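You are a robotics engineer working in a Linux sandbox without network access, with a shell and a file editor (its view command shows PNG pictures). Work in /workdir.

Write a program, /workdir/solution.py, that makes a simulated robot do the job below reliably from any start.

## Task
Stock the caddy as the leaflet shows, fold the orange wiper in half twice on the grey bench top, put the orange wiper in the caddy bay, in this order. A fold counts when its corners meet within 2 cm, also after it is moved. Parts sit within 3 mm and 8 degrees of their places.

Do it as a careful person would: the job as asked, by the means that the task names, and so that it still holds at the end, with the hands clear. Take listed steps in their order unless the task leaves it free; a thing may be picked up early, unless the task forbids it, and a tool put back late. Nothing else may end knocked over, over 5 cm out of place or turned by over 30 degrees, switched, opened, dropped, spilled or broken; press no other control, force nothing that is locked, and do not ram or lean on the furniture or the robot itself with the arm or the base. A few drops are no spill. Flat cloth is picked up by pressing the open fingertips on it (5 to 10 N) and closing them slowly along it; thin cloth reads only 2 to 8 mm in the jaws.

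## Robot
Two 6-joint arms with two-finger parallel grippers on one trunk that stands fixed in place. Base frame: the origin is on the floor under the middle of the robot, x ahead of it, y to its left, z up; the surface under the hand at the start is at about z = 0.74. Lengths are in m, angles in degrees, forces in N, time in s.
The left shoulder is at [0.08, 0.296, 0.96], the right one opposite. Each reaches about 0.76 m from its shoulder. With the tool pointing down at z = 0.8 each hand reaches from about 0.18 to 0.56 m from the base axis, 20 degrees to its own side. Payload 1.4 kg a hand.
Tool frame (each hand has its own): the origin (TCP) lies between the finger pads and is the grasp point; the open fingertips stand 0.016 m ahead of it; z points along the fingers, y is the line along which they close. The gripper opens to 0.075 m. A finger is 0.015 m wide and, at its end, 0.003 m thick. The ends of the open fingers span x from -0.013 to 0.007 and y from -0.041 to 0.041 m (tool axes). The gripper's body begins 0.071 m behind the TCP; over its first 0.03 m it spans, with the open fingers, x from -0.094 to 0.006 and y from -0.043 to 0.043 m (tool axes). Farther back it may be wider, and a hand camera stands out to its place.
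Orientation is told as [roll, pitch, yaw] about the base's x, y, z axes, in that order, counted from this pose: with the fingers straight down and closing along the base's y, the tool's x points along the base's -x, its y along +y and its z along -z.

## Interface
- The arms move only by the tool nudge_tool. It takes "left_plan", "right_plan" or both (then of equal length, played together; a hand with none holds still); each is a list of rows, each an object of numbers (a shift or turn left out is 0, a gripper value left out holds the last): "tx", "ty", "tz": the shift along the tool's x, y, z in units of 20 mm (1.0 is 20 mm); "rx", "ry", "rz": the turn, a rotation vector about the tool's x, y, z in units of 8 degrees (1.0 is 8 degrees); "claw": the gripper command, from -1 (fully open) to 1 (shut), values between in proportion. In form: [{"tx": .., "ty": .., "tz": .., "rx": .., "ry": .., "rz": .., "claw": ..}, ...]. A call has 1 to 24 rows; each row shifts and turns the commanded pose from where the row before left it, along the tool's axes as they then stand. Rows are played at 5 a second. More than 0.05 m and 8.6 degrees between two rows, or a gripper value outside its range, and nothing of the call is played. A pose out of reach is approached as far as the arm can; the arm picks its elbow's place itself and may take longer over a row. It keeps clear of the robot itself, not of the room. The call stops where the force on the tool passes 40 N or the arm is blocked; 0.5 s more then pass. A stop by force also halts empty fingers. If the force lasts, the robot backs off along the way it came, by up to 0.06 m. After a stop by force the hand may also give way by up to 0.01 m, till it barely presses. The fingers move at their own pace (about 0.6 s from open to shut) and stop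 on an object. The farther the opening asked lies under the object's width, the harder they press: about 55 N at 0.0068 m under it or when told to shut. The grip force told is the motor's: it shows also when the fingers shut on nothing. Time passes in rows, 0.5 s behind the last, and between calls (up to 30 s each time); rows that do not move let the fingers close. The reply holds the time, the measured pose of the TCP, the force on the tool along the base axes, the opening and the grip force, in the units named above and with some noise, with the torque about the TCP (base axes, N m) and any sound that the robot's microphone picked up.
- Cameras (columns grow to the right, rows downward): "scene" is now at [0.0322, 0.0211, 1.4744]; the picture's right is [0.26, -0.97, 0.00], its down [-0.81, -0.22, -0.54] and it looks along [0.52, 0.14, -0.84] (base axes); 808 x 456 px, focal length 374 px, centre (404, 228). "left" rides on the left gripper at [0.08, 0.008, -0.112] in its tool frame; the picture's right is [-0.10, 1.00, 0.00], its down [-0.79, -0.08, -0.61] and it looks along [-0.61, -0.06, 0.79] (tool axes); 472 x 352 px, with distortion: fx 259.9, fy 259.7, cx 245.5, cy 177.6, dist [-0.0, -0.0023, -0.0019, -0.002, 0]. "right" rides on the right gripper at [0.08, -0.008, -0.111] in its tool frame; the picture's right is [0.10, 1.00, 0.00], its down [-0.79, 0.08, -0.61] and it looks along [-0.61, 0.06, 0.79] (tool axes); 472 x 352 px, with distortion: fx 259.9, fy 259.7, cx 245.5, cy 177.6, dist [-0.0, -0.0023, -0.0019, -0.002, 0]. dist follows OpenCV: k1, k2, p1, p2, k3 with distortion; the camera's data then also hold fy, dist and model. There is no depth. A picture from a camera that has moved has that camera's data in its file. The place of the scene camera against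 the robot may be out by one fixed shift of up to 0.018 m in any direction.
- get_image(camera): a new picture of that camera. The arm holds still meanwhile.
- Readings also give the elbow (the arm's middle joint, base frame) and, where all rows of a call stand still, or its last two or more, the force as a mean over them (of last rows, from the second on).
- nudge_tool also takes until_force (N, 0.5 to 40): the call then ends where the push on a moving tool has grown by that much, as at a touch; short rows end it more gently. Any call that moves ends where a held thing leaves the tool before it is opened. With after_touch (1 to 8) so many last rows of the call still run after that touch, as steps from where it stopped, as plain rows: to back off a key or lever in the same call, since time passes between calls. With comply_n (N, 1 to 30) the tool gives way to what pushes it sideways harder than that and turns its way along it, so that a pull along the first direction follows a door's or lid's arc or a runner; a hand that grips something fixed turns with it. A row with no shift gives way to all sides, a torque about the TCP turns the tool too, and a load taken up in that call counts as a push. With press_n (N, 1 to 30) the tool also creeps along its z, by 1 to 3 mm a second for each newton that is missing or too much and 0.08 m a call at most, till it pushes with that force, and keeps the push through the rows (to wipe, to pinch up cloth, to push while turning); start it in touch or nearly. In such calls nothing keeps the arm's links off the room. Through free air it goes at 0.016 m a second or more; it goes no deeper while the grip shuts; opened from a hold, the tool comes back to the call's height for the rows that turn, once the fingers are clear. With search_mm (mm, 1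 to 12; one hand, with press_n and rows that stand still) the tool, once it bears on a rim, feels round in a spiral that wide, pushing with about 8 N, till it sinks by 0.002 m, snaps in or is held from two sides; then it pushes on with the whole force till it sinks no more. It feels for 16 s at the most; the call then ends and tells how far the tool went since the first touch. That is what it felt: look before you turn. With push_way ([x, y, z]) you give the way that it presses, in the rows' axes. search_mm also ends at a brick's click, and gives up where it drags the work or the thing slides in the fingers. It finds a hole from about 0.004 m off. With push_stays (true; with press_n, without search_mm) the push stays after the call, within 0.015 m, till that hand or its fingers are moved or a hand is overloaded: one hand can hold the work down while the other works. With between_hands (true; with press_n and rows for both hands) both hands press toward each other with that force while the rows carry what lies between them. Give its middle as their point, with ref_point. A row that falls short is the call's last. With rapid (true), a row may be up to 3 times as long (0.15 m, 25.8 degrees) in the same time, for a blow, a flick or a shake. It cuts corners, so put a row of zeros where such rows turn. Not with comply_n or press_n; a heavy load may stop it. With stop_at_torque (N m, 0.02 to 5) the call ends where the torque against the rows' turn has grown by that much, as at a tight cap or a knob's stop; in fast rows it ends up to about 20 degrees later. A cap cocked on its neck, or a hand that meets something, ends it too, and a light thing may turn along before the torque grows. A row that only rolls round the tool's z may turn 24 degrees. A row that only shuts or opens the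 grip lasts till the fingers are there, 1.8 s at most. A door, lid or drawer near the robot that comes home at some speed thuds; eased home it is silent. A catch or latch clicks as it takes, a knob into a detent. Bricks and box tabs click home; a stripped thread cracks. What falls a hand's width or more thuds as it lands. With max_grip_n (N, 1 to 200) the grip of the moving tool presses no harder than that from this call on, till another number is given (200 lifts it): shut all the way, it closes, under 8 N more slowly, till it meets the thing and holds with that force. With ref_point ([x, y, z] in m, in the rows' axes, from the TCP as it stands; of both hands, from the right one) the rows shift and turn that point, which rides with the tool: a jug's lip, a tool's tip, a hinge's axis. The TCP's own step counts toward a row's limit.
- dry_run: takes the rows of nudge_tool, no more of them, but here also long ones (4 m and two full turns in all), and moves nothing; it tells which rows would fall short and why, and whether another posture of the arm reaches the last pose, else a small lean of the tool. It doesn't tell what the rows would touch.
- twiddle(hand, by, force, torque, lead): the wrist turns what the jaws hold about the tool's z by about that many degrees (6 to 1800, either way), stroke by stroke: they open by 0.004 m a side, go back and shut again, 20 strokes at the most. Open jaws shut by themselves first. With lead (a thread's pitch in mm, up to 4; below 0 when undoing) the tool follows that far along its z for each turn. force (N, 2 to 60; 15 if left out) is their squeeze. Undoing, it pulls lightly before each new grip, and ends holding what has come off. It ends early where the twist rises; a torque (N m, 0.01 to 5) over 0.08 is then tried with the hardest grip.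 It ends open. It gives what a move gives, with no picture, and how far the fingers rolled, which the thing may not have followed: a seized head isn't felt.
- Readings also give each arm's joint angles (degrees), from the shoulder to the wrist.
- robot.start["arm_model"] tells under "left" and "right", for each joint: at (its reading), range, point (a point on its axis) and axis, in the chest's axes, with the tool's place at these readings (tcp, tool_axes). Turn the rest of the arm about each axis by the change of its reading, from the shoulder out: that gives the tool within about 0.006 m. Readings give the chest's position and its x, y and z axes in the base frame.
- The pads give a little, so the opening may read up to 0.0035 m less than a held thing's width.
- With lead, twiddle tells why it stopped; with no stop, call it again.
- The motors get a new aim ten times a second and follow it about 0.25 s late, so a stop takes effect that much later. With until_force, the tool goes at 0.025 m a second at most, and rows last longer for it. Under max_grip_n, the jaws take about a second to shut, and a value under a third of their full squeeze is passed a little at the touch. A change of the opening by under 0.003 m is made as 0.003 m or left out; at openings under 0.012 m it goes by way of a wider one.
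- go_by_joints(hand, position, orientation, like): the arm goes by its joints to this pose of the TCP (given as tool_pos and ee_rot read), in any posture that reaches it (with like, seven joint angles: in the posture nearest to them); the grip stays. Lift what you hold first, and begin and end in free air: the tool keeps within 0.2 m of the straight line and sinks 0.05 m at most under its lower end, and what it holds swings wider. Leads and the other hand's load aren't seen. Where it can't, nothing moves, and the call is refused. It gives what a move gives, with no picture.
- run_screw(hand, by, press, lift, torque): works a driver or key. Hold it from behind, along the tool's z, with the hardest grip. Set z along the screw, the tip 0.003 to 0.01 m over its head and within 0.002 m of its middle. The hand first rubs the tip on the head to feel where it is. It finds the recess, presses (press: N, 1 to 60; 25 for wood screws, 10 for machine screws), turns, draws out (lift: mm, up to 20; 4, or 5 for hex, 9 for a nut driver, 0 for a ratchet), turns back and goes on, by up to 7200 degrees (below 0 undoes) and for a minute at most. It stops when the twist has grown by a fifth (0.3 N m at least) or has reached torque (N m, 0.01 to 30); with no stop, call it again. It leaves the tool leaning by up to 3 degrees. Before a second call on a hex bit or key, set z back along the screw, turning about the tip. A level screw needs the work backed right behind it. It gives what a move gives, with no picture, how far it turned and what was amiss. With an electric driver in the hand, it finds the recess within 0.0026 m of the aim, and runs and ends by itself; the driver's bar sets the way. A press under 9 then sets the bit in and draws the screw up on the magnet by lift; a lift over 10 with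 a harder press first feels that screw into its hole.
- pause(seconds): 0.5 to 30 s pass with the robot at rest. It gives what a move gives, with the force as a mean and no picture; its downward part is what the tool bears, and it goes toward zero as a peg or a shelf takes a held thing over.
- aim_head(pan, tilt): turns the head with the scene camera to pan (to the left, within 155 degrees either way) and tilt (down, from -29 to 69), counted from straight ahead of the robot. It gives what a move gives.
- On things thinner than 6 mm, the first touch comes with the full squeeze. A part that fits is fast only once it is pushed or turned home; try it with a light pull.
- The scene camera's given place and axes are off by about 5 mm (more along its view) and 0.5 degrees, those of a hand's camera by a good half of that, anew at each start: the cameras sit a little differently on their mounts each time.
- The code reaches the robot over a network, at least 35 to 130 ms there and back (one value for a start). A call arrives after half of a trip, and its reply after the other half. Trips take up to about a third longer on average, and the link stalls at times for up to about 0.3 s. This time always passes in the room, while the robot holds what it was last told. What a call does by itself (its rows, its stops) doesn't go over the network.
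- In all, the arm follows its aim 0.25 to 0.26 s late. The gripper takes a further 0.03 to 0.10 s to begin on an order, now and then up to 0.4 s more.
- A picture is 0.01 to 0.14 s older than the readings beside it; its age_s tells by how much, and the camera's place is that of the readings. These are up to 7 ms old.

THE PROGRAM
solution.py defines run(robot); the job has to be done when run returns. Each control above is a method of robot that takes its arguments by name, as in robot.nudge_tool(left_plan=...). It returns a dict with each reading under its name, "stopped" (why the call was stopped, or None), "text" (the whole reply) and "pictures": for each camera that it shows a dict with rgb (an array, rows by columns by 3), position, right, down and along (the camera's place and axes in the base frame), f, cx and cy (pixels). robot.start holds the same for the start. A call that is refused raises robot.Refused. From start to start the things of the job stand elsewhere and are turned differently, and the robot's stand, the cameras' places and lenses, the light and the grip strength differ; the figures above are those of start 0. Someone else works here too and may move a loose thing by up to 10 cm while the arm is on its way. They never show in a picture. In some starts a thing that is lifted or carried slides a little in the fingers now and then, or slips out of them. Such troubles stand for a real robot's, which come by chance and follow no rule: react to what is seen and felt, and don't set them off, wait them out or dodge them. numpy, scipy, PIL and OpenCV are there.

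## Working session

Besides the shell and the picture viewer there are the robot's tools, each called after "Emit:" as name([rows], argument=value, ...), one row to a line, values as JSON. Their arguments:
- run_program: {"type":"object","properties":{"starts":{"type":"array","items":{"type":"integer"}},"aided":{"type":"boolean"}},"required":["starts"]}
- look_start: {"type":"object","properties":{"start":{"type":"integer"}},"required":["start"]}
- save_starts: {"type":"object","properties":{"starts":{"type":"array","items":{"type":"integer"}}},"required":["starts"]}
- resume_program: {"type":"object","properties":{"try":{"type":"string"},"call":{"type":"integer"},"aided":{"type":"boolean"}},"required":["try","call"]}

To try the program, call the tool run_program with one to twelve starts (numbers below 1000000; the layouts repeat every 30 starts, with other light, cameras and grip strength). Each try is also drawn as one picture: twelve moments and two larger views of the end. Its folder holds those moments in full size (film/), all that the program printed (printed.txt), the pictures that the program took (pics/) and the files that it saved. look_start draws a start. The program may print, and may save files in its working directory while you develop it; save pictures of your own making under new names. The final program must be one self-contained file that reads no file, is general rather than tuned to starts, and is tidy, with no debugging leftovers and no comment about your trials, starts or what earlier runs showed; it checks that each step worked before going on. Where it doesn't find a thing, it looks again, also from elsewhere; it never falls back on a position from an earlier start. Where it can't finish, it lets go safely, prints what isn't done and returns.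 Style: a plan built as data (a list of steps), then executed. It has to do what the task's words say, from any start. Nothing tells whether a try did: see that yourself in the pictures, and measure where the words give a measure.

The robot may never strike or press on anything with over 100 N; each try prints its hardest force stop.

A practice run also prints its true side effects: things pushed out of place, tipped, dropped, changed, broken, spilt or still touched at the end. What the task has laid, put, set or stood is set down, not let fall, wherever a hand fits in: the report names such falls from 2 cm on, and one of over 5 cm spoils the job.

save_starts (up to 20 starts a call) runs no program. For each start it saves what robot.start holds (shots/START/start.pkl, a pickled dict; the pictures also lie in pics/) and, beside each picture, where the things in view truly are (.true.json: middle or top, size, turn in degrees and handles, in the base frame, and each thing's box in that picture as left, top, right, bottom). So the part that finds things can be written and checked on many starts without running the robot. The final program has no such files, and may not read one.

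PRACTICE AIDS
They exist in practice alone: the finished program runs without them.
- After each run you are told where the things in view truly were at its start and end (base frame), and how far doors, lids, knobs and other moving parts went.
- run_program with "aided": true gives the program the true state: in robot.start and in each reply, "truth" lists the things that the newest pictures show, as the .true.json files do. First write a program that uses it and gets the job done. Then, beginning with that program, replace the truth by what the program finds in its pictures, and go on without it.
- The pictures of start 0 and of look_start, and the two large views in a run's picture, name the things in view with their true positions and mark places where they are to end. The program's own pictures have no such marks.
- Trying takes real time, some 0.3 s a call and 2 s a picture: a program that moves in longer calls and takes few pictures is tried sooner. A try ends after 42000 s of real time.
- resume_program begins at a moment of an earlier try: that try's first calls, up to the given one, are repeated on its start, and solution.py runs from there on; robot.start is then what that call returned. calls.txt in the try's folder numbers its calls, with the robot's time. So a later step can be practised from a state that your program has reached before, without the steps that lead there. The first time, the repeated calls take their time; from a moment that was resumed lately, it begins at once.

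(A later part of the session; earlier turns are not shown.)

View /workdir/view/v.png

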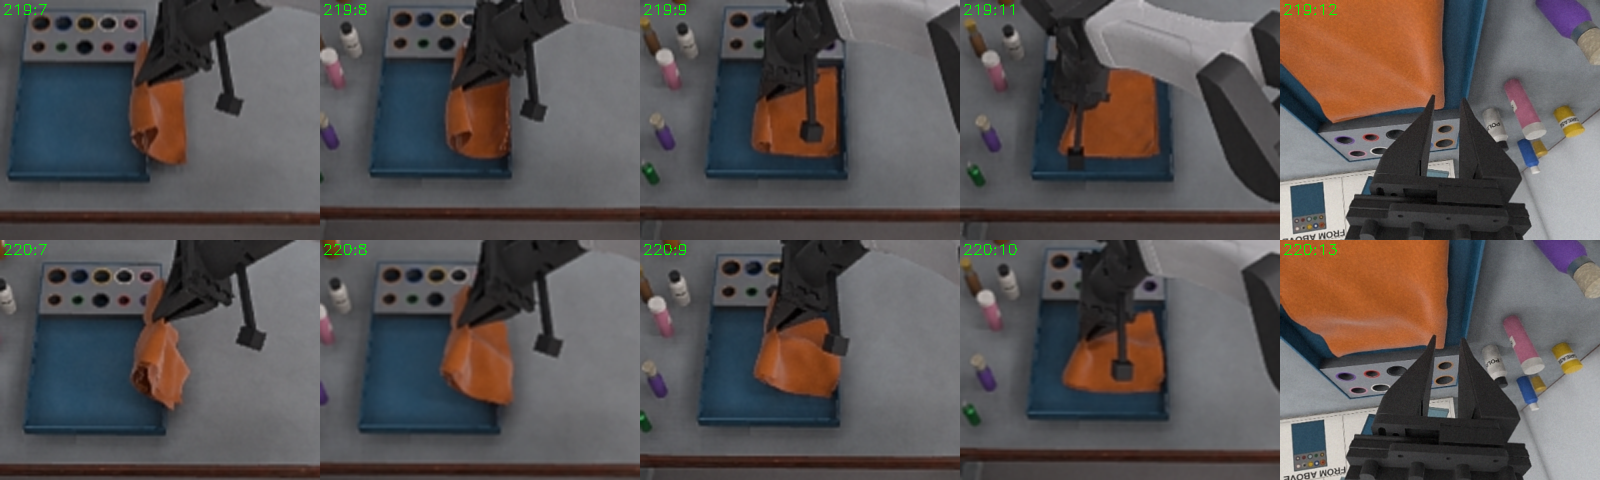

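```bash
cd /workdir/dev; python3 - <<'EOF'
s=open('x11.py').read()
s=s.replace('''rest=2)
    rig.shift({"right": 0.02 * left + 0.008 * UP}, step=0.01)''','''rest=2); rig.look('right'); ST(f'open v{_D.n-1} {fmt(tips(rig)["right"]-mid)}')
    rig.shift({"right": 0.02 * left + 0.008 * UP}, step=0.01); rig.look('right'); ST(f'aside v{_D.n-1}')''')
open('x11.py','w').write(s)
EOF
./X2.sh x11.py 218_start27 210 '((0.06,-25,0.0),[(-0.24,0.075,-45),(-0.16,0.085,-45),(-0.08,0.098,-45),(-0.03,0.095,-45),(0.005,0.07,-45),(0.032,0.038,-30),(0.048,0.014,20)])'
```

```text
(no output)
```

Emit:
resume_program(try="218_start27", call=210, aided=true)

```text
start 27: the program ran to its end; ended at 418 s after 34 calls; force stops 0; side effects: none; picture: runs/221_start27/film.png
truly, at the start (base frame, m): oil bottle middle [0.686, 0.24, 0.784], turned 79.0 degrees; spirit bottle middle [0.701, 0.32, 0.778], turned 114.0 degrees; grease pot middle [0.584, 0.344, 0.764], turned -46.0 degrees; polish bottle middle [0.569, 0.207, 0.774], turned -29.0 degrees; swab tube middle [0.507, 0.223, 0.78], turned 72.0 degrees; brass brush middle [0.571, 0.263, 0.781], turned -89.0 degrees; go gauge middle [0.346, 0.23, 0.773], turned -80.0 degrees; loupe middle [0.337, 0.334, 0.761], turned 3.0 degrees; no-go gauge middle [0.399, 0.275, 0.773], turned -120.0 degrees; bristle brush middle [0.402, 0.217, 0.781], turned -106.0 degrees; orange wiper middle [0.612, -0.244, 0.763], its own corners [[0.61, -0.243, 0.741], [0.546, -0.319, 0.749], [0.645, -0.218, 0.751], [0.637, -0.137, 0.741]], 19% lying open; grey bench top top [0.648, -0.16, 0.74], turned -90.0 degrees; caddy bay top [0.448, 0.055, 0.744], turned -90.0 degrees; care caddy middle [0.498, 0.055, 0.752], turned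 -90.0 degrees
truly, at the end (base frame, m): oil bottle middle [0.686, 0.24, 0.784], turned 79.0 degrees; spirit bottle middle [0.701, 0.32, 0.778], turned 114.0 degrees; grease pot middle [0.584, 0.344, 0.764], turned -46.0 degrees; polish bottle middle [0.569, 0.207, 0.774], turned -29.0 degrees; swab tube middle [0.507, 0.223, 0.78], turned 72.0 degrees; brass brush middle [0.571, 0.263, 0.781], turned -89.0 degrees; go gauge middle [0.346, 0.23, 0.773], turned -80.0 degrees; loupe middle [0.337, 0.334, 0.761], turned 3.0 degrees; no-go gauge middle [0.399, 0.275, 0.773], turned -120.0 degrees; bristle brush middle [0.402, 0.217, 0.781], turned -106.0 degrees; orange wiper middle [0.457, 0.048, 0.749], its own corners [[0.387, -0.025, 0.75], [0.394, -0.019, 0.748], [0.382, -0.01, 0.766], [0.379, -0.011, 0.751]], 26% lying open; grey bench top top [0.648, -0.16, 0.74], turned -90.0 degrees; caddy bay top [0.448, 0.055, 0.744], turned -90.0 degrees; care caddy middle [0.498, 0.055, 0.752], turned -90.0 degrees; leaflet middle [0.846, -0.054, 0.873], turned -90.0 degrees
```

```bash
cd /workdir/dev; ./T.sh; python3 cr.py 6 221:8,9,11,12,13,14
```

```text
c3 x (-11,-8,0) (-15,-4,5) (-10,-3,21) all 23
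c5 taking (-11,-8,0) (-15,-4,5) (-10,-3,21) all 23
c12 closed [0.0108]
c12 closed (-11,-8,0) (-15,-2,5) (-9,1,20) all 22
c14 at -0.349 -25 v4 (-11,-7,1) (-16,3,5) (-11,2,19) all 22
c16 at -0.240 -45 v5 (-11,-6,1) (-15,4,5) (-11,2,20) all 23
c18 at -0.160 -45 v6 (-12,-7,0) (-16,2,4) (-13,-1,18) all 22
c20 at -0.080 -45 v7 (-10,-8,-2) (-15,0,5) (-12,-10,14) all 21
c22 at -0.030 -45 v8 (-11,-8,0) (-17,6,5) (-16,0,12) all 20
c24 at 0.005 -45 v9 (-9,-10,0) (-17,4,3) (-14,2,18) all 23
c26 at 0.032 -30 v10 (-9,-9,2) (-17,5,4) (-14,3,18) all 23
c28 at 0.048 20 v11 (-7,-6,2) (-15,8,3) (-11,8,19) all 23
c30 open v12 (1,52,15) (-7,-6,2) (-15,8,3) (-12,9,18) all 23
c32 aside v13 (-7,-6,2) (-15,8,3) (-12,9,18) all 23
c34 free v14 (-7,-6,2) (-15,8,3) (-12,9,18) all 23
```

View /workdir/view/v.png

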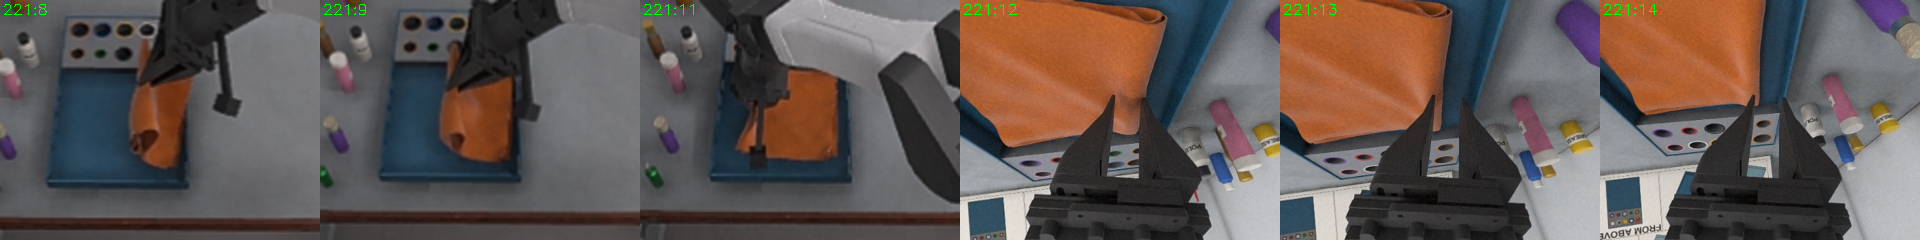

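```bash
cd /workdir/dev; ./X2.sh x11.py 218_start27 210 '((0.06,-35,0.0),[(-0.24,0.075,-45),(-0.16,0.085,-45),(-0.08,0.102,-45),(-0.03,0.102,-45),(0.005,0.075,-45),(0.032,0.04,-35),(0.048,0.016,-10)])'
```

```text
(no output)
```

Emit:
resume_program(try="218_start27", call=210, aided=true)

```text
start 27: the program ran to its end; ended at 420 s after 35 calls; force stops 0; side effects: none; picture: runs/222_start27/film.png
truly, at the start (base frame, m): oil bottle middle [0.686, 0.24, 0.784], turned 79.0 degrees; spirit bottle middle [0.701, 0.32, 0.778], turned 114.0 degrees; grease pot middle [0.584, 0.344, 0.764], turned -46.0 degrees; polish bottle middle [0.569, 0.207, 0.774], turned -29.0 degrees; swab tube middle [0.507, 0.223, 0.78], turned 72.0 degrees; brass brush middle [0.571, 0.263, 0.781], turned -89.0 degrees; go gauge middle [0.346, 0.23, 0.773], turned -80.0 degrees; loupe middle [0.337, 0.334, 0.761], turned 3.0 degrees; no-go gauge middle [0.399, 0.275, 0.773], turned -120.0 degrees; bristle brush middle [0.402, 0.217, 0.781], turned -106.0 degrees; orange wiper middle [0.612, -0.244, 0.763], its own corners [[0.61, -0.243, 0.741], [0.546, -0.319, 0.749], [0.645, -0.218, 0.751], [0.637, -0.137, 0.741]], 19% lying open; grey bench top top [0.648, -0.16, 0.74], turned -90.0 degrees; caddy bay top [0.448, 0.055, 0.744], turned -90.0 degrees; care caddy middle [0.498, 0.055, 0.752], turned -90.0 degrees
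truly, at the end (base frame, m): oil bottle middle [0.686, 0.24, 0.784], turned 79.0 degrees; spirit bottle middle [0.701, 0.32, 0.778], turned 114.0 degrees; grease pot middle [0.584, 0.344, 0.764], turned -46.0 degrees; polish bottle middle [0.569, 0.207, 0.774], turned -29.0 degrees; swab tube middle [0.507, 0.223, 0.78], turned 72.0 degrees; brass brush middle [0.571, 0.263, 0.781], turned -89.0 degrees; go gauge middle [0.346, 0.23, 0.773], turned -80.0 degrees; loupe middle [0.337, 0.334, 0.761], turned 3.0 degrees; no-go gauge middle [0.399, 0.275, 0.773], turned -120.0 degrees; bristle brush middle [0.402, 0.217, 0.781], turned -106.0 degrees; orange wiper middle [0.459, 0.056, 0.749], its own corners [[0.389, -0.015, 0.748], [0.393, -0.005, 0.745], [0.389, -0.007, 0.766], [0.383, -0.008, 0.751]], 25% lying open; caddy bay top [0.448, 0.055, 0.744], turned -90.0 degrees; care caddy middle [0.498, 0.055, 0.752], turned -90.0 degrees; leaflet middle [0.846, -0.054, 0.873], turned -90.0 degrees
```

```bash
cd /workdir/dev; ./T.sh; python3 cr.py 6 222:8,9,11,12,13,14
```

```text
c3 x (-11,-8,0) (-15,-4,5) (-10,-3,21) all 23
c5 taking (-11,-8,0) (-15,-4,5) (-10,-3,21) all 23
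c13 closed [0.0108]
c13 closed (-11,-8,0) (-15,-2,5) (-10,0,20) all 22
c15 at -0.348 -35 v4 (-11,-7,0) (-15,1,5) (-9,2,21) all 23
c17 at -0.240 -45 v5 (-11,-7,0) (-15,1,4) (-10,-1,20) all 22
c19 at -0.160 -45 v6 (-10,-8,0) (-15,-1,4) (-11,-5,18) all 22
c21 at -0.080 -45 v7 (-9,-9,-5) (-13,-5,1) (-11,-17,5) all 21
c23 at -0.030 -45 v8 (-9,-15,-1) (-13,-7,0) (-12,-17,13) all 25
c25 at 0.005 -45 v9 (-7,-14,0) (-12,-7,4) (-11,-19,9) all 24
c27 at 0.032 -35 v10 (-4,-11,1) (-10,-5,6) (-6,-12,16) all 21
c29 at 0.048 -10 v11 (-5,-10,2) (-11,-3,6) (-4,-6,21) all 22
c31 open v12 (4,56,20) (-5,-10,2) (-11,-4,6) (-5,-6,21) all 22
c33 aside v13 (-4,-10,3) (-10,-3,6) (-4,-2,21) all 21
c35 free v14 (-4,-10,3) (-10,-3,6) (-4,-2,21) all 21
```

View /workdir/view/v.png

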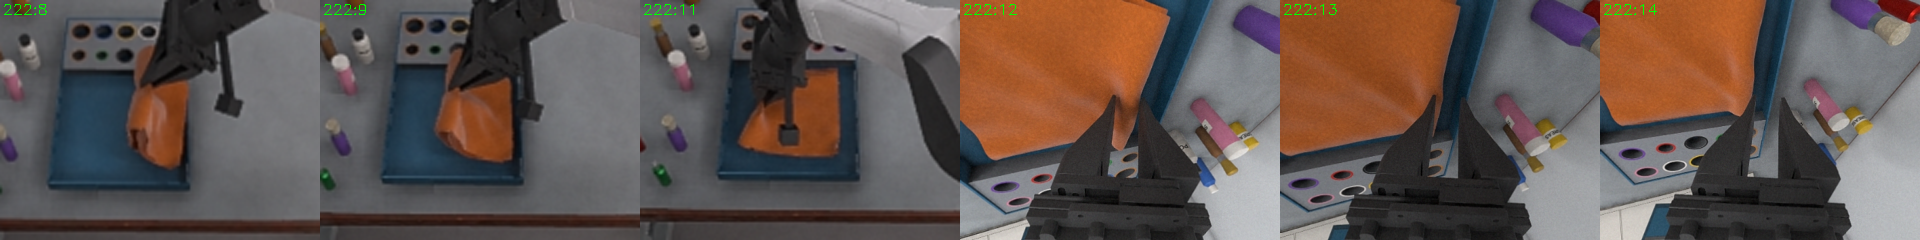

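```bash
cd /workdir/dev; cat > e1.py <<'EOF'
from ed import *
sub(F,"INTO_BAY = [(-0.24, 0.075), (-0.16, 0.085), (-0.08, 0.085), (-0.015, 0.06), (0.027, 0.035), (0.048, 0.012)]","INTO_BAY = [(-0.24, 0.075), (-0.16, 0.085), (-0.08, 0.101), (-0.03, 0.101), (0.005, 0.074), (0.031, 0.04), (0.046, 0.015)]")
between(F,"    stations = at_height(carry(room.caddy, BAY_MIDDLE)","    rig.look('scene'); ST('down')  #dbg\n    rig.shift({\"right\": 0.004","""    stations = at_height(carry(room.caddy, BAY_MIDDLE), BAY_Z) - 0.007 * ahead + np.array(INTO_BAY) @ [left, UP]
    over = [start + 0.06 * UP, *(each for each in stations[:-2] if (each - start) @ left > 0.03)]
    for track, roll, shares in ((over, -45, [0.75] + [1] * len(over)), (stations[-2:], -8, [0.3, 1])):
        axes = rolled(hold.axes, roll, heading_of(ahead) - heading_of(crease.along))
        lead_wiper(rig, room, {"right": track}, {"right": axes}, shares, stiffness=hinged(ahead), step=0.02)
""")
sub(F,'''into the bay, with its corners trailing."""''','''into the bay, with its corners trailing.

    The hand leans back over the cloth, which keeps the bend at the fingers as it is, so that the plies do not shift.
    """''')
EOF
python3 e1.py; python3 build.py; python3 pl.py 'iron2' 218
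```

```text
(no output)
```

View /workdir/view/v.png

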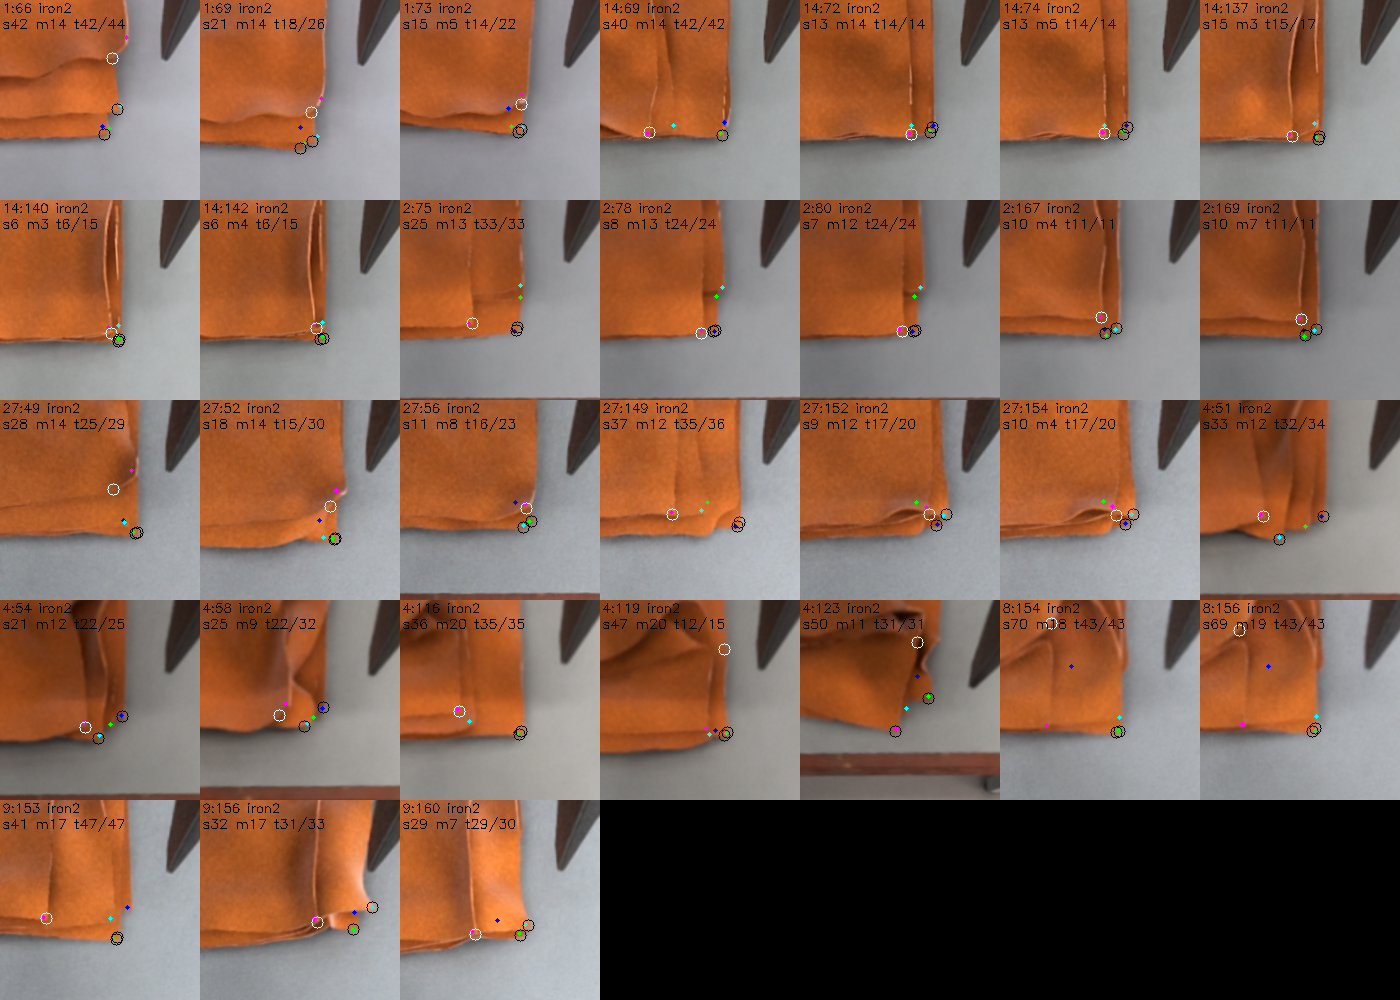

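```bash
cd /workdir/dev; rm pe.pkl; sed -i 's/for r in(211,215,217)/for r in(211,215,217,218)/; s/for t,tot,k in eval/for t,tot,k,cap in eval/; s/k\*(off.sum(-1)+0.06)/k*(np.minimum(off.sum(-1),cap)+0.06)/; s/print(neg,t,tot,k,/print(t,tot,k,cap,/' pe.py; time python3 pe.py '[(t,0,k,c) for t in (5,7) for k in (0,300,500,1000) for c in (0.02,0.035,1)]' | awk '!s[$3==0?"z":NR]++'; python3 pe.py '[(5,0,500,0.025)]' v
cat > x12.py <<'EOF'
def run(robot):
    rig,room=begin(robot,IDS); o=look_over(rig,room); hem,corners=corners_to_mind(room,o)
    for aside,inset in ARGS:
        a,w=hem.ways('right')
        stroke(rig,room,{'right':[stroke_to(hem.corners['right']+aside*a+inset*w,w,a)]})
EOF
./X2.sh x12.py 218_start27 210 '[(0.016,0.004),(0.022,0.0)]'
```

```text
5 0 0 0.02 bad 54 q 35 plus 3 med 2.2
5 0 300 0.02 bad 51 q 31 plus 4 med 2.2
5 0 300 0.035 bad 47 q 27 plus 5 med 2.2
5 0 300 1 bad 47 q 27 plus 7 med 2.2
5 0 500 0.02 bad 48 q 29 plus 4 med 2.2
5 0 500 0.035 bad 44 q 25 plus 5 med 2.2
5 0 500 1 bad 45 q 26 plus 8 med 2.2
5 0 1000 0.02 bad 42 q 24 plus 4 med 2.2
5 0 1000 0.035 bad 44 q 25 plus 8 med 2.2
5 0 1000 1 bad 45 q 26 plus 11 med 2.2
7 0 300 0.02 bad 55 q 33 plus 4 med 2.2
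7 0 300 0.035 bad 51 q 29 plus 4 med 2.2
7 0 300 1 bad 50 q 28 plus 5 med 2.2
7 0 500 0.02 bad 54 q 32 plus 4 med 2.2
7 0 500 0.035 bad 49 q 27 plus 4 med 2.2
7 0 500 1 bad 48 q 26 plus 5 med 2.2
7 0 1000 0.02 bad 51 q 29 plus 4 med 2.2
7 0 1000 0.035 bad 49 q 27 plus 4 med 2.2
7 0 1000 1 bad 49 q 27 plus 6 med 2.2
5 0 500 0.025 bad 45 q 26 plus 4 med 2.2 211:10:51q-12 211:11:123-18 211:22:124-13 211:5:171-11 211:5:191q-25 211:6:113q-10 211:6:121q-9 211:9:63q+35 215:1:141+16 215:10:171+9 215:14:99q+13 215:14:144-10 215:14:147-9 215:17:143-14 215:17:147-19 215:17:152-27 215:20:86q-10 215:20:88q-9 215:26:150q-15 215:26:153q-14 215:26:157q-13 215:26:164q-15 215:26:168q-13 215:26:172q-14 217:10:98-12 217:10:102-11 217:10:107-11 217:24:108-9 217:24:111-9 217:28:127-12 217:3:55q-13 217:3:59q-21 217:6:177q-41 218:1:66q-13 218:1:69q-9 218:14:81q-19 218:2:183q-9 218:27:52q-10 218:27:136-16 218:27:139-18
real	0m15.598s
user	0m22.474s
sys	0m1.143s
```

Emit:
resume_program(try="218_start27", call=210, aided=true)

```text
start 27: the program ran to its end; ended at 411 s after 17 calls; force stops 0; side effects: none; picture: runs/223_start27/film.png
truly, at the start (base frame, m): oil bottle middle [0.686, 0.24, 0.784], turned 79.0 degrees; spirit bottle middle [0.701, 0.32, 0.778], turned 114.0 degrees; grease pot middle [0.584, 0.344, 0.764], turned -46.0 degrees; polish bottle middle [0.569, 0.207, 0.774], turned -29.0 degrees; swab tube middle [0.507, 0.223, 0.78], turned 72.0 degrees; brass brush middle [0.571, 0.263, 0.781], turned -89.0 degrees; go gauge middle [0.346, 0.23, 0.773], turned -80.0 degrees; loupe middle [0.337, 0.334, 0.761], turned 3.0 degrees; no-go gauge middle [0.399, 0.275, 0.773], turned -120.0 degrees; bristle brush middle [0.402, 0.217, 0.781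], turned -106.0 degrees; orange wiper middle [0.612, -0.244, 0.763], its own corners [[0.61, -0.243, 0.741], [0.546, -0.319, 0.749], [0.645, -0.218, 0.751], [0.637, -0.137, 0.741]], 19% lying open; grey bench top top [0.648, -0.16, 0.74], turned -90.0 degrees; caddy bay top [0.448, 0.055, 0.744], turned -90.0 degrees; care caddy middle [0.498, 0.055, 0.752], turned -90.0 degrees
truly, at the end (base frame, m): oil bottle middle [0.686, 0.24, 0.784], turned 79.0 degrees; spirit bottle middle [0.701, 0.32, 0.778], turned 114.0 degrees; grease pot middle [0.584, 0.344, 0.764], turned -46.0 degrees; polish bottle middle [0.569, 0.207, 0.774], turned -29.0 degrees; swab tube middle [0.507, 0.223, 0.78], turned 72.0 degrees; brass brush middle [0.571, 0.263, 0.781], turned -89.0 degrees; go gauge middle [0.346, 0.23, 0.773], turned -80.0 degrees; loupe middle [0.337, 0.334, 0.761], turned 3.0 degrees; no-go gauge middle [0.399, 0.275, 0.773], turned -120.0 degrees; bristle brush middle [0.402, 0.217, 0.781], turned -106.0 degrees; orange wiper middle [0.416, -0.327, 0.745], its own corners [[0.343, -0.395, 0.742], [0.355, -0.388, 0.742], [0.343, -0.389, 0.759], [0.339, -0.39, 0.746]], 26% lying open; grey bench top top [0.648, -0.16, 0.74], turned -90.0 degrees; caddy bay top [0.448, 0.055, 0.744], turned -90.0 degrees
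```

```bash
cd /workdir/dev; ./T.sh
```

```text
c3 x (-11,-8,0) (-15,-4,5) (-10,-3,21) all 23
c10 ironed v2 (-11,-7,0) (-16,-4,5) (-12,-4,18) all 22
c17 ironed v3 (-12,-7,0) (-16,-2,4) (-12,-1,17) all 21
```

```bash
cd /workdir/dev; python3 pe.py '[(t,0,k,c) for t in (3,4,5) for k in (1000,1500) for c in (0.015,0.02,0.025)]'; head -c 600 ../runs/218_start5/moves.txt; echo; python3 - <<'EOF'
import re,glob,collections
T=collections.defaultdict(lambda:[0,0,0]); S=collections.defaultdict(lambda:[0,0,0])
for f in glob.glob('../runs/218_*/log.txt'):
    p=(0,0); q=(0,0); buf=[]
    for l in open(f):
        m=re.match(r'\[(\d+)s c(\d+) t([\d.]+)\] (.*)',l)
        if not m: continue
        r,t=int(m[1]),float(m[3]); w=m[4].split(); k=' '.join(w[:2]) if w[0] in('wiper','ST','#') else w[0]
        if t>p[1]+0.05 or r>p[0]: buf.append((k,r-p[0],t-p[1]))
        p=(r,t)
        if w[0]=='RESULT':
            S[w[1]][0]+=1; S[w[1]][1]+=r-q[0]; S[w[1]][2]+=t-q[1]; q=p
            for k,a,b in buf:
                e=T[(w[1],k)]; e[0]+=1; e[1]+=a; e[2]+=b
            buf=[]
for k,v in S.items(): print(k,v[0],'real',v[1],round(v[1]/v[0]),'sim',round(v[2]/v[0]))
for k,v in sorted(T.items(),key=lambda kv:-kv[1][1])[:16]: print(k,v[0],v[1],round(v[1]/v[0],1),round(v[2]/v[0],1))
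EOF
```

```text
3 0 1000 0.015 bad 50 q 25 plus 9 med 2.2
3 0 1000 0.02 bad 46 q 21 plus 10 med 2.2
3 0 1000 0.025 bad 50 q 21 plus 16 med 2.2
3 0 1500 0.015 bad 49 q 24 plus 9 med 2.2
3 0 1500 0.02 bad 49 q 22 plus 14 med 2.2
3 0 1500 0.025 bad 50 q 22 plus 18 med 2.2
4 0 1000 0.015 bad 45 q 25 plus 4 med 2.2
4 0 1000 0.02 bad 41 q 21 plus 5 med 2.2
4 0 1000 0.025 bad 44 q 21 plus 10 med 2.2
4 0 1500 0.015 bad 44 q 24 plus 4 med 2.2
4 0 1500 0.02 bad 43 q 22 plus 8 med 2.2
4 0 1500 0.025 bad 44 q 22 plus 11 med 2.2
5 0 1000 0.015 bad 47 q 28 plus 4 med 2.2
5 0 1000 0.02 bad 42 q 24 plus 4 med 2.2
5 0 1000 0.025 bad 43 q 24 plus 7 med 2.2
5 0 1500 0.015 bad 46 q 27 plus 4 med 2.2
5 0 1500 0.02 bad 43 q 25 plus 6 med 2.2
5 0 1500 0.025 bad 43 q 25 plus 8 med 2.2
c1 t3.0 left at [0.2787 0.3284 1.1508] off [-1.3 -1.6  0.8] [ 0.95 -0.22 -0.16  0.26  0.95  0.39] F [-0.2 -0.1  1.5] open 0.0749 {} None []
c1 t3.0 right at [ 0.2787 -0.329   1.1533] off [-1.3  1.   3.3] [ 0.66 -0.13 -0.65  0.37  0.75  0.34] F [0.  1.2 0.5] open 0.0749 {} None []
c5 t8.9 right at [ 0.4912 -0.1163  0.8112] off [-1.8  0.  -4.9] [ 0.01 -0.68  2.42 -1.7  -0.29 -0.15] F [-0.1  0.9  0.2] open 0.0592 {} None []
c7 t10.7 right at [ 0.49   -0.1127  0.7877] off [-1.6  1.5  1.7] [ 0.2   0.39 -1.09  1.18 -0.13  0.09] F [-1.5 -0.6 -0.5] open 0.0619 {} None []
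c8 t11.6 right at [ 0.4934 -0.
unfold 42 real 20233 482 sim 178
fold1 16 real 1372 86 sim 37
iron1 16 real 1360 85 sim 56
fold2 13 real 954 73 sim 35
iron2 11 real 1746 159 sim 70
drawback 47 real 4358 93 sim 37
stow 7 real 493 70 sim 28
bay 7 real 708 101 sim 49
fetch 4 real 502 126 sim 39
('unfold', 'wiper closed') 224 5584 24.9 7.3
('unfold', 'touch') 224 2568 11.5 5.3
('unfold', 'stretch') 185 2496 13.5 4.2
('unfold', 'wiper hanging') 146 2130 14.6 4.4
('unfold', 'closer') 226 1890 8.4 4.9
('unfold', '# drawn') 78 1730 22.2 6.7
('unfold', '# triangle') 40 1283 32.1 10.6
('unfold', 'chosen') 242 1241 5.1 2.4
('drawback', 'wiper closed') 47 1086 23.1 5.5
('drawback', 'stretch') 56 1062 19.0 5.7
('drawback', 'touch') 64 932 14.6 6.5
('iron2', 'ST ironed') 54 904 16.7 4.0
('unfold', '# spread') 58 738 12.7 7.7
('drawback', '# spread') 41 735 17.9 9.2
('iron1', 'ST ironed') 40 633 15.8 4.3
('iron2', 'touch') 54 558 10.3 6.7
```

```bash
cd /workdir/dev; cat > fl.py <<'EOF'
import re,glob,sys,numpy as np
rows=[]
for r in sys.argv[1:]:
  for f in sorted(glob.glob(f'../runs/{r}_*/log.txt')):
    gaps=hem=None; area=0; prev='-'; last=None
    for l in open(f):
        l=l.split('] ',1)[-1].strip()
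        m=re.match(r'# spread ([\d.]+) view (\d+)',l)
        if m: area=float(m[1])/0.292**2; v=m[2]; gaps=hem=None
        m=re.match(r'wiper # spread (\[\[.*?\]\])',l)
        if m: c=np.array(eval(m[1])); far=c[np.argsort(c[:,0])[2:]]; L=np.linalg.norm(far[0]-far[1]); near=c[np.argsort(c[:,0])[:2]]; N=np.linalg.norm(near[0]-near[1])
        if l.startswith('gaps [') and gaps is None and ',' in l: gaps=eval(l[5:])
        if l.startswith('hem ') and hem is None: hem=float(l.split()[2])
        m=re.match(r'ST iron1 (.*)',l)
        if m and last: last.append(m[1].replace(' ',''))
        m=re.match(r'RESULT (\w+) (\w+)',l)
        if m:
            if m[1]=='drawback' and gaps: last=[round(area,2),f[8:-8].replace('_start',':')+':'+v,prev[:6],gaps,hem,round(1e3*L),round(1e3*N),m[2][0]]; rows.append(last)
            elif m[1] in('unfold','drawback'): last=None
            prev=m[1]
for r in sorted(rows,key=lambda r:-r[0]):
    if r[0]>0.74: print(*[str(x).replace(' ','') for x in r])
print(len(rows))
EOF
python3 fl.py 217 218
```

```text
0.99 218:14:44 unfold [7,3,5,5] 0.005 287 286 T L(-3,-2,2)R(-8,2,0)
0.99 218:2:142 iron1 [4,7,5,10] 0.008 297 283 T L(-10,-3,0)R(-4,0,2)
0.98 217:24:96 drawba [5,4,6,9] 0.007 292 293 T L(-5,0,0)R(10,0,15)
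0.97 218:14:112 unfold [1,5,8,5] 0.009 294 295 T L(-3,-7,-2)R(1,-3,1)
0.95 217:10:143 unfold [1,3,6,3] 0.006 289 271 T L(-3,-7,0)R(4,3,15)
0.95 217:6:144 unfold [4,1,4,2] 0.006 286 293 T L(9,7,-3)R(-3,8,1)
0.93 218:1:37 unfold [5,11,5,14] 0.008 285 253 T L(-19,-2,6)R(-4,-3,2)
0.93 218:20:98 drawba [8,13,7,2] 0.037 243 295 F
0.92 217:25:107 unfold [1,1,6,23] 0.02 276 286 F
0.91 217:10:115 iron1 [7,7,4,5] 0.022 261 290 F
0.91 217:10:115 drawba [7,7,4,5] 0.022 261 290 F
0.91 217:25:29 unfold [8,6,2,16] 0.01 290 277 T L(0,11,1)R(-7,11,-2)
0.91 218:18:56 unfold [15,7,6,1] None 286 271 F
0.91 218:20:132 drawba [12,9,8,4] 0.025 288 291 F
0.9 217:23:29 unfold [6,7,6,26] 0.01 283 250 T L(-1,-1,8)R(-4,1,1)
0.9 218:1:112 unfold [8,7,15,14] 0.011 283 248 T L(-13,-7,14)R(-6,-1,2)
0.9 218:1:137 iron1 [6,6,3,10] 0.01 292 253 T L(-5,-8,17)R(-5,0,2)
0.9 218:11:71 unfold [6,9,14,9] None 260 284 F
0.9 218:2:38 unfold [11,7,3,3] 0.01 286 283 T L(8,-1,-1)R(5,4,4)
0.89 217:10:86 drawba [7,8,1,7] 0.009 290 262 T L(-3,-10,3)R(6,-1,11)
0.89 217:13:44 iron1 [9,9,0,38] 0.006 289 253 T L(-5,-2,1)R(0,0,2)
0.89 218:20:124 unfold [16,9,7,10] None 243 289 F
0.89 218:5:73 unfold [15,10,10,12] None 269 230 F
0.88 217:10:78 unfold [14,6,6,3] None 281 258 F
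0.88 218:29:85 unfold [3,5,29,44] 0.006 283 218 T L(10,11,1)R(-1,12,6)
0.87 218:18:140 drawba [2,16,3,8] None 250 259 F
0.87 218:20:90 unfold [11,11,8,1] 0.05 271 280 F
0.86 217:10:39 iron1 [6,11,5,9] 0.036 242 261 F
0.86 218:18:132 unfold [5,16,6,15] None 248 265 F
0.86 218:5:108 unfold [26,4,1,7] None 270 233 F
0.86 218:9:91 unfold [18,20,3,11] None 242 254 F
0.85 217:0:108 unfold [2,5,22,23] None 267 261 F
0.85 217:10:47 drawba [7,13,7,5] 0.044 248 284 F
0.85 217:23:104 unfold [2,11,0,14] 0.02 277 260 F
0.84 217:24:88 unfold [8,6,11,6] 0.054 274 272 F
0.84 217:3:103 unfold [2,16,13,19] None 272 202 F
0.84 218:11:56 drawba [6,6,3,1] 0.022 288 265 F
0.84 218:11:122 unfold [7,4,19,22] None 248 220 F
0.84 218:18:64 drawba [14,9,12,2] None 233 252 F
0.83 217:0:121 drawba [18,8,15,6] None 292 266 F
0.83 217:21:61 unfold [15,18,4,22] None 223 227 F
0.83 217:23:131 unfold [6,18,15,5] None 227 244 F
0.83 217:25:118 drawba [25,1,5,11] None 288 264 F
0.82 218:11:82 drawba [41,5,3,9] None 261 220 F
0.82 218:18:90 unfold [11,5,3,11] None 196 269 F
0.82 218:8:60 unfold [6,6,21,16] None 280 254 F
0.82 218:8:102 unfold [8,11,17,21] None 209 238 F
0.82 218:8:102 drawba [8,11,17,21] None 209 238 F
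0.81 217:21:32 unfold [5,4,13,43] None 248 207 F
0.81 217:21:32 drawba [5,4,13,43] None 248 207 F
0.81 218:9:67 drawba [36,6,2,15] None 269 197 F
0.8 217:21:104 unfold [3,4,13,11] None 209 242 F
0.8 218:29:26 unfold [6,1,18,58] None 202 204 F
0.79 218:9:35 unfold [13,7,6,6] None 266 273 F
0.79 218:9:35 drawba [13,7,6,6] None 266 273 F
0.78 218:11:99 unfold [3,0,9,6] None 256 274 F
0.78 218:18:98 drawba [15,16,6,3] None 217 269 F
0.78 218:29:53 unfold [9,0,1,9] None 235 254 F
0.78 218:8:37 unfold [11,13,7,9] None 233 239 F
0.77 217:0:74 unfold [46,17,15,17] None 215 185 F
0.77 217:23:110 drawba [3,12,9,33] None 246 253 F
0.77 217:23:137 drawba [8,5,12,21] None 291 221 F
0.77 218:29:59 drawba [12,5,1,15] None 223 247 F
0.77 218:5:37 unfold [13,2,11,12] None 263 206 F
0.77 218:9:61 unfold [3,3,3,17] None 265 224 F
0.76 217:21:67 drawba [19,3,8,24] None 211 225 F
0.76 217:22:31 unfold [10,1,4,22] None 193 227 F
0.76 218:11:50 unfold [4,7,8,16] None 256 259 F
0.75 218:11:133 drawba [12,17,20,13] None 214 225 F
83
```

```bash
cd /workdir/dev; python3 tv.py 6 0.2 266 218_20:98,132,124,90 217_25:107,118 217_10:115,78,39,47 218_18:56,140,132,64 218_11:71,56 218_5:73,108 218_9:91 217_0:108,121 217_23:104 217_24:88 218_8:60
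```

```text
(no output)
```

View /workdir/view/v.png

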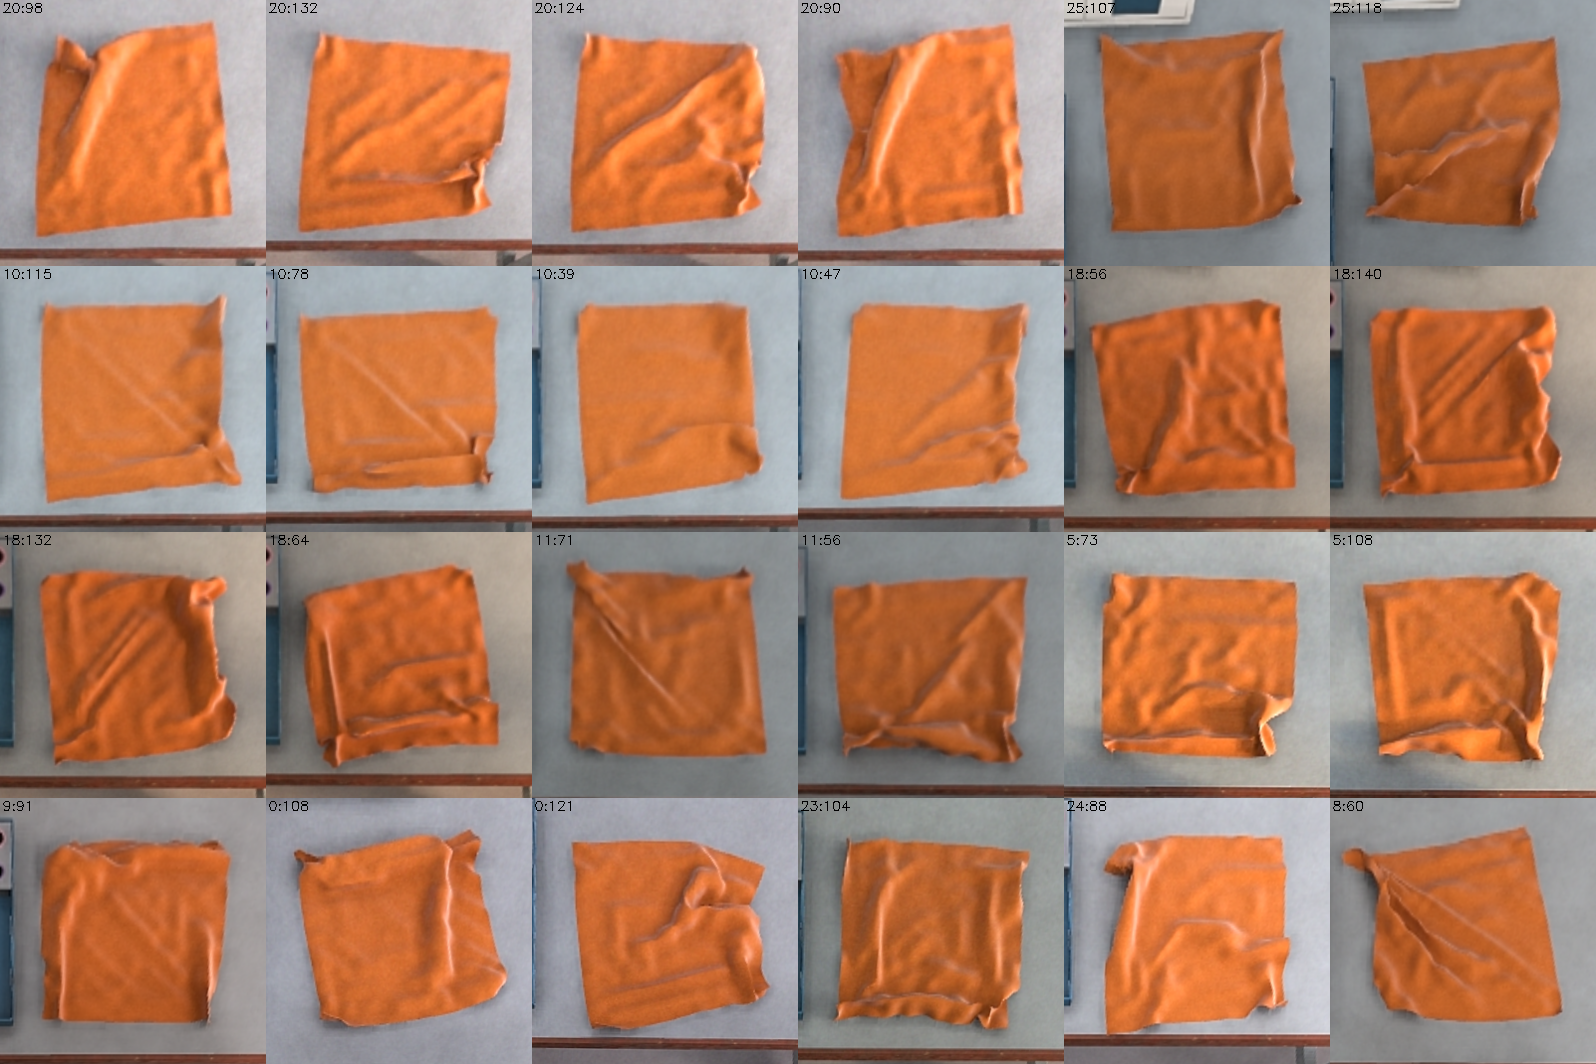

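```bash
cd /workdir/dev; df -h /workdir | tail -1; du -sh ../runs/218_start5/pics ../runs/218_start5; cat > ov.py <<'EOF'
import re,glob,sys,numpy as np
from lib import *
import lib; lib.dbg=lambda *a:None
from multiprocessing import Pool
def one(f):
    rows=[]
    for l in open(f):
        l=l.split('] ',1)[-1].strip()
        m=re.match(r'# iron1 ([\d.]+) view (\d+)',l)
        if m: v=int(m[2])
        m=re.match(r'ST iron1 L (\S+) R (\S+)',l)
        if m: L,R=eval(m[1]),eval(m[2])
        m=re.match(r'RESULT iron1 True',l)
        if m:
            o=Outline(load_view(glob.glob(f'{f[:-8]}/v{v:03d}_*.pkl')[0]))
            rows.append((min(L[0],R[0]),f[8:-8].replace('_start',':'),L,R,[round(1e3*side_edge(o,h).length) for h in SIDE],round(1e3*Hem.near(o).length),round(1e3*Hem.near(o,0).length),round(1e3*o.misfit(HALF_SIDE,2*HALF_SIDE))))
    return rows
for r in sorted(sum(Pool(2).map(one,[f for r in sys.argv[1:] for f in glob.glob(f'../runs/{r}_*/log.txt')]),[])): print(*[str(x).replace(' ','') for x in r[1:]])
EOF
python3 ov.py 215 217 218
```

```text
/dev/vda        252G   30G   53G  36% /
55M	../runs/218_start5/pics
109M	../runs/218_start5
215:29 (-54,-10,-7) (-6,-17,6) [163,138] 298 297 15
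215:26 (-51,27,-2) (-6,-6,-3) [153,149] 299 298 5
215:7 (-48,-11,0) (-47,-39,1) [154,156] 302 301 11
217:3 (-43,8,8) (9,-10,-1) [146,141] 295 290 11
218:20 (-5,9,-1) (-41,19,-1) [145,166] 295 304 18
215:10 (-36,35,0) (-38,6,0) [155,158] 285 298 13
215:26 (-7,16,0) (-38,18,-4) [148,157] 304 300 9
217:25 (-38,8,3) (-8,-3,1) [149,150] 290 296 6
218:8 (-2,-1,11) (-38,-24,-6) [151,150] 295 298 4
215:10 (-27,14,0) (-37,11,0) [157,166] 300 298 18
215:17 (-30,27,11) (-6,0,2) [153,152] 296 299 5
218:1 (-19,-2,6) (-4,-3,2) [153,150] 295 292 5
218:9 (-18,19,4) (-15,4,0) [151,152] 294 299 4
217:17 (-16,-1,11) (-6,0,1) [154,151] 299 296 6
215:25 (-2,-2,2) (-15,-11,6) [147,145] 296 297 5
218:4 (-14,-6,-4) (-2,-1,2) [152,151] 299 300 4
217:22 (-12,-3,2) (-6,-4,5) [151,151] 295 296 5
217:22 (-11,-6,4) (-6,-7,0) [149,153] 297 294 5
218:2 (-10,-3,0) (-4,0,2) [153,149] 297 300 7
215:7 (-9,-4,8) (4,2,20) [154,152] 304 300 8
218:14 (-3,-2,2) (-8,2,0) [144,147] 294 296 5
217:25 (0,11,1) (-7,11,-2) [144,151] 305 296 9
218:27 (-3,-14,14) (-7,-7,3) [147,146] 291 295 5
218:27 (-6,-5,2) (12,17,3) [147,147] 288 293 8
218:4 (3,-2,15) (-6,9,1) [142,152] 299 298 6
215:20 (-5,-4,8) (-2,0,2) [148,150] 298 296 4
217:13 (-5,-2,1) (0,0,2) [153,145] 296 297 5
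217:17 (-3,2,3) (-5,3,1) [152,153] 297 301 5
217:24 (-5,0,0) (10,0,15) [153,146] 295 300 5
215:29 (-4,-4,1) (-3,2,0) [151,149] 298 298 3
215:3 (-3,-3,1) (-4,-5,6) [149,145] 299 297 4
217:23 (-1,-1,8) (-4,1,1) [151,145] 297 298 3
215:12 (-3,-7,1) (5,3,18) [150,148] 298 300 4
215:14 (-3,-4,-1) (3,-2,17) [149,147] 299 297 3
215:14 (3,4,2) (-3,7,9) [142,144] 296 294 6
217:10 (-3,-7,0) (4,3,15) [150,149] 294 300 4
217:24 (-3,-4,1) (2,0,11) [151,145] 299 296 4
217:6 (-3,-1,1) (-2,-2,5) [155,144] 299 298 7
217:6 (9,7,-3) (-3,8,1) [150,145] 304 299 8
218:14 (-3,-7,-2) (1,-3,1) [151,144] 299 295 4
217:17 (-2,-1,1) (0,1,3) [150,145] 299 301 5
217:6 (0,2,2) (-2,2,2) [150,151] 297 301 5
218:29 (10,11,1) (-1,12,6) [146,148] 304 295 8
218:2 (8,-1,-1) (5,4,4) [151,152] 293 304 8
```

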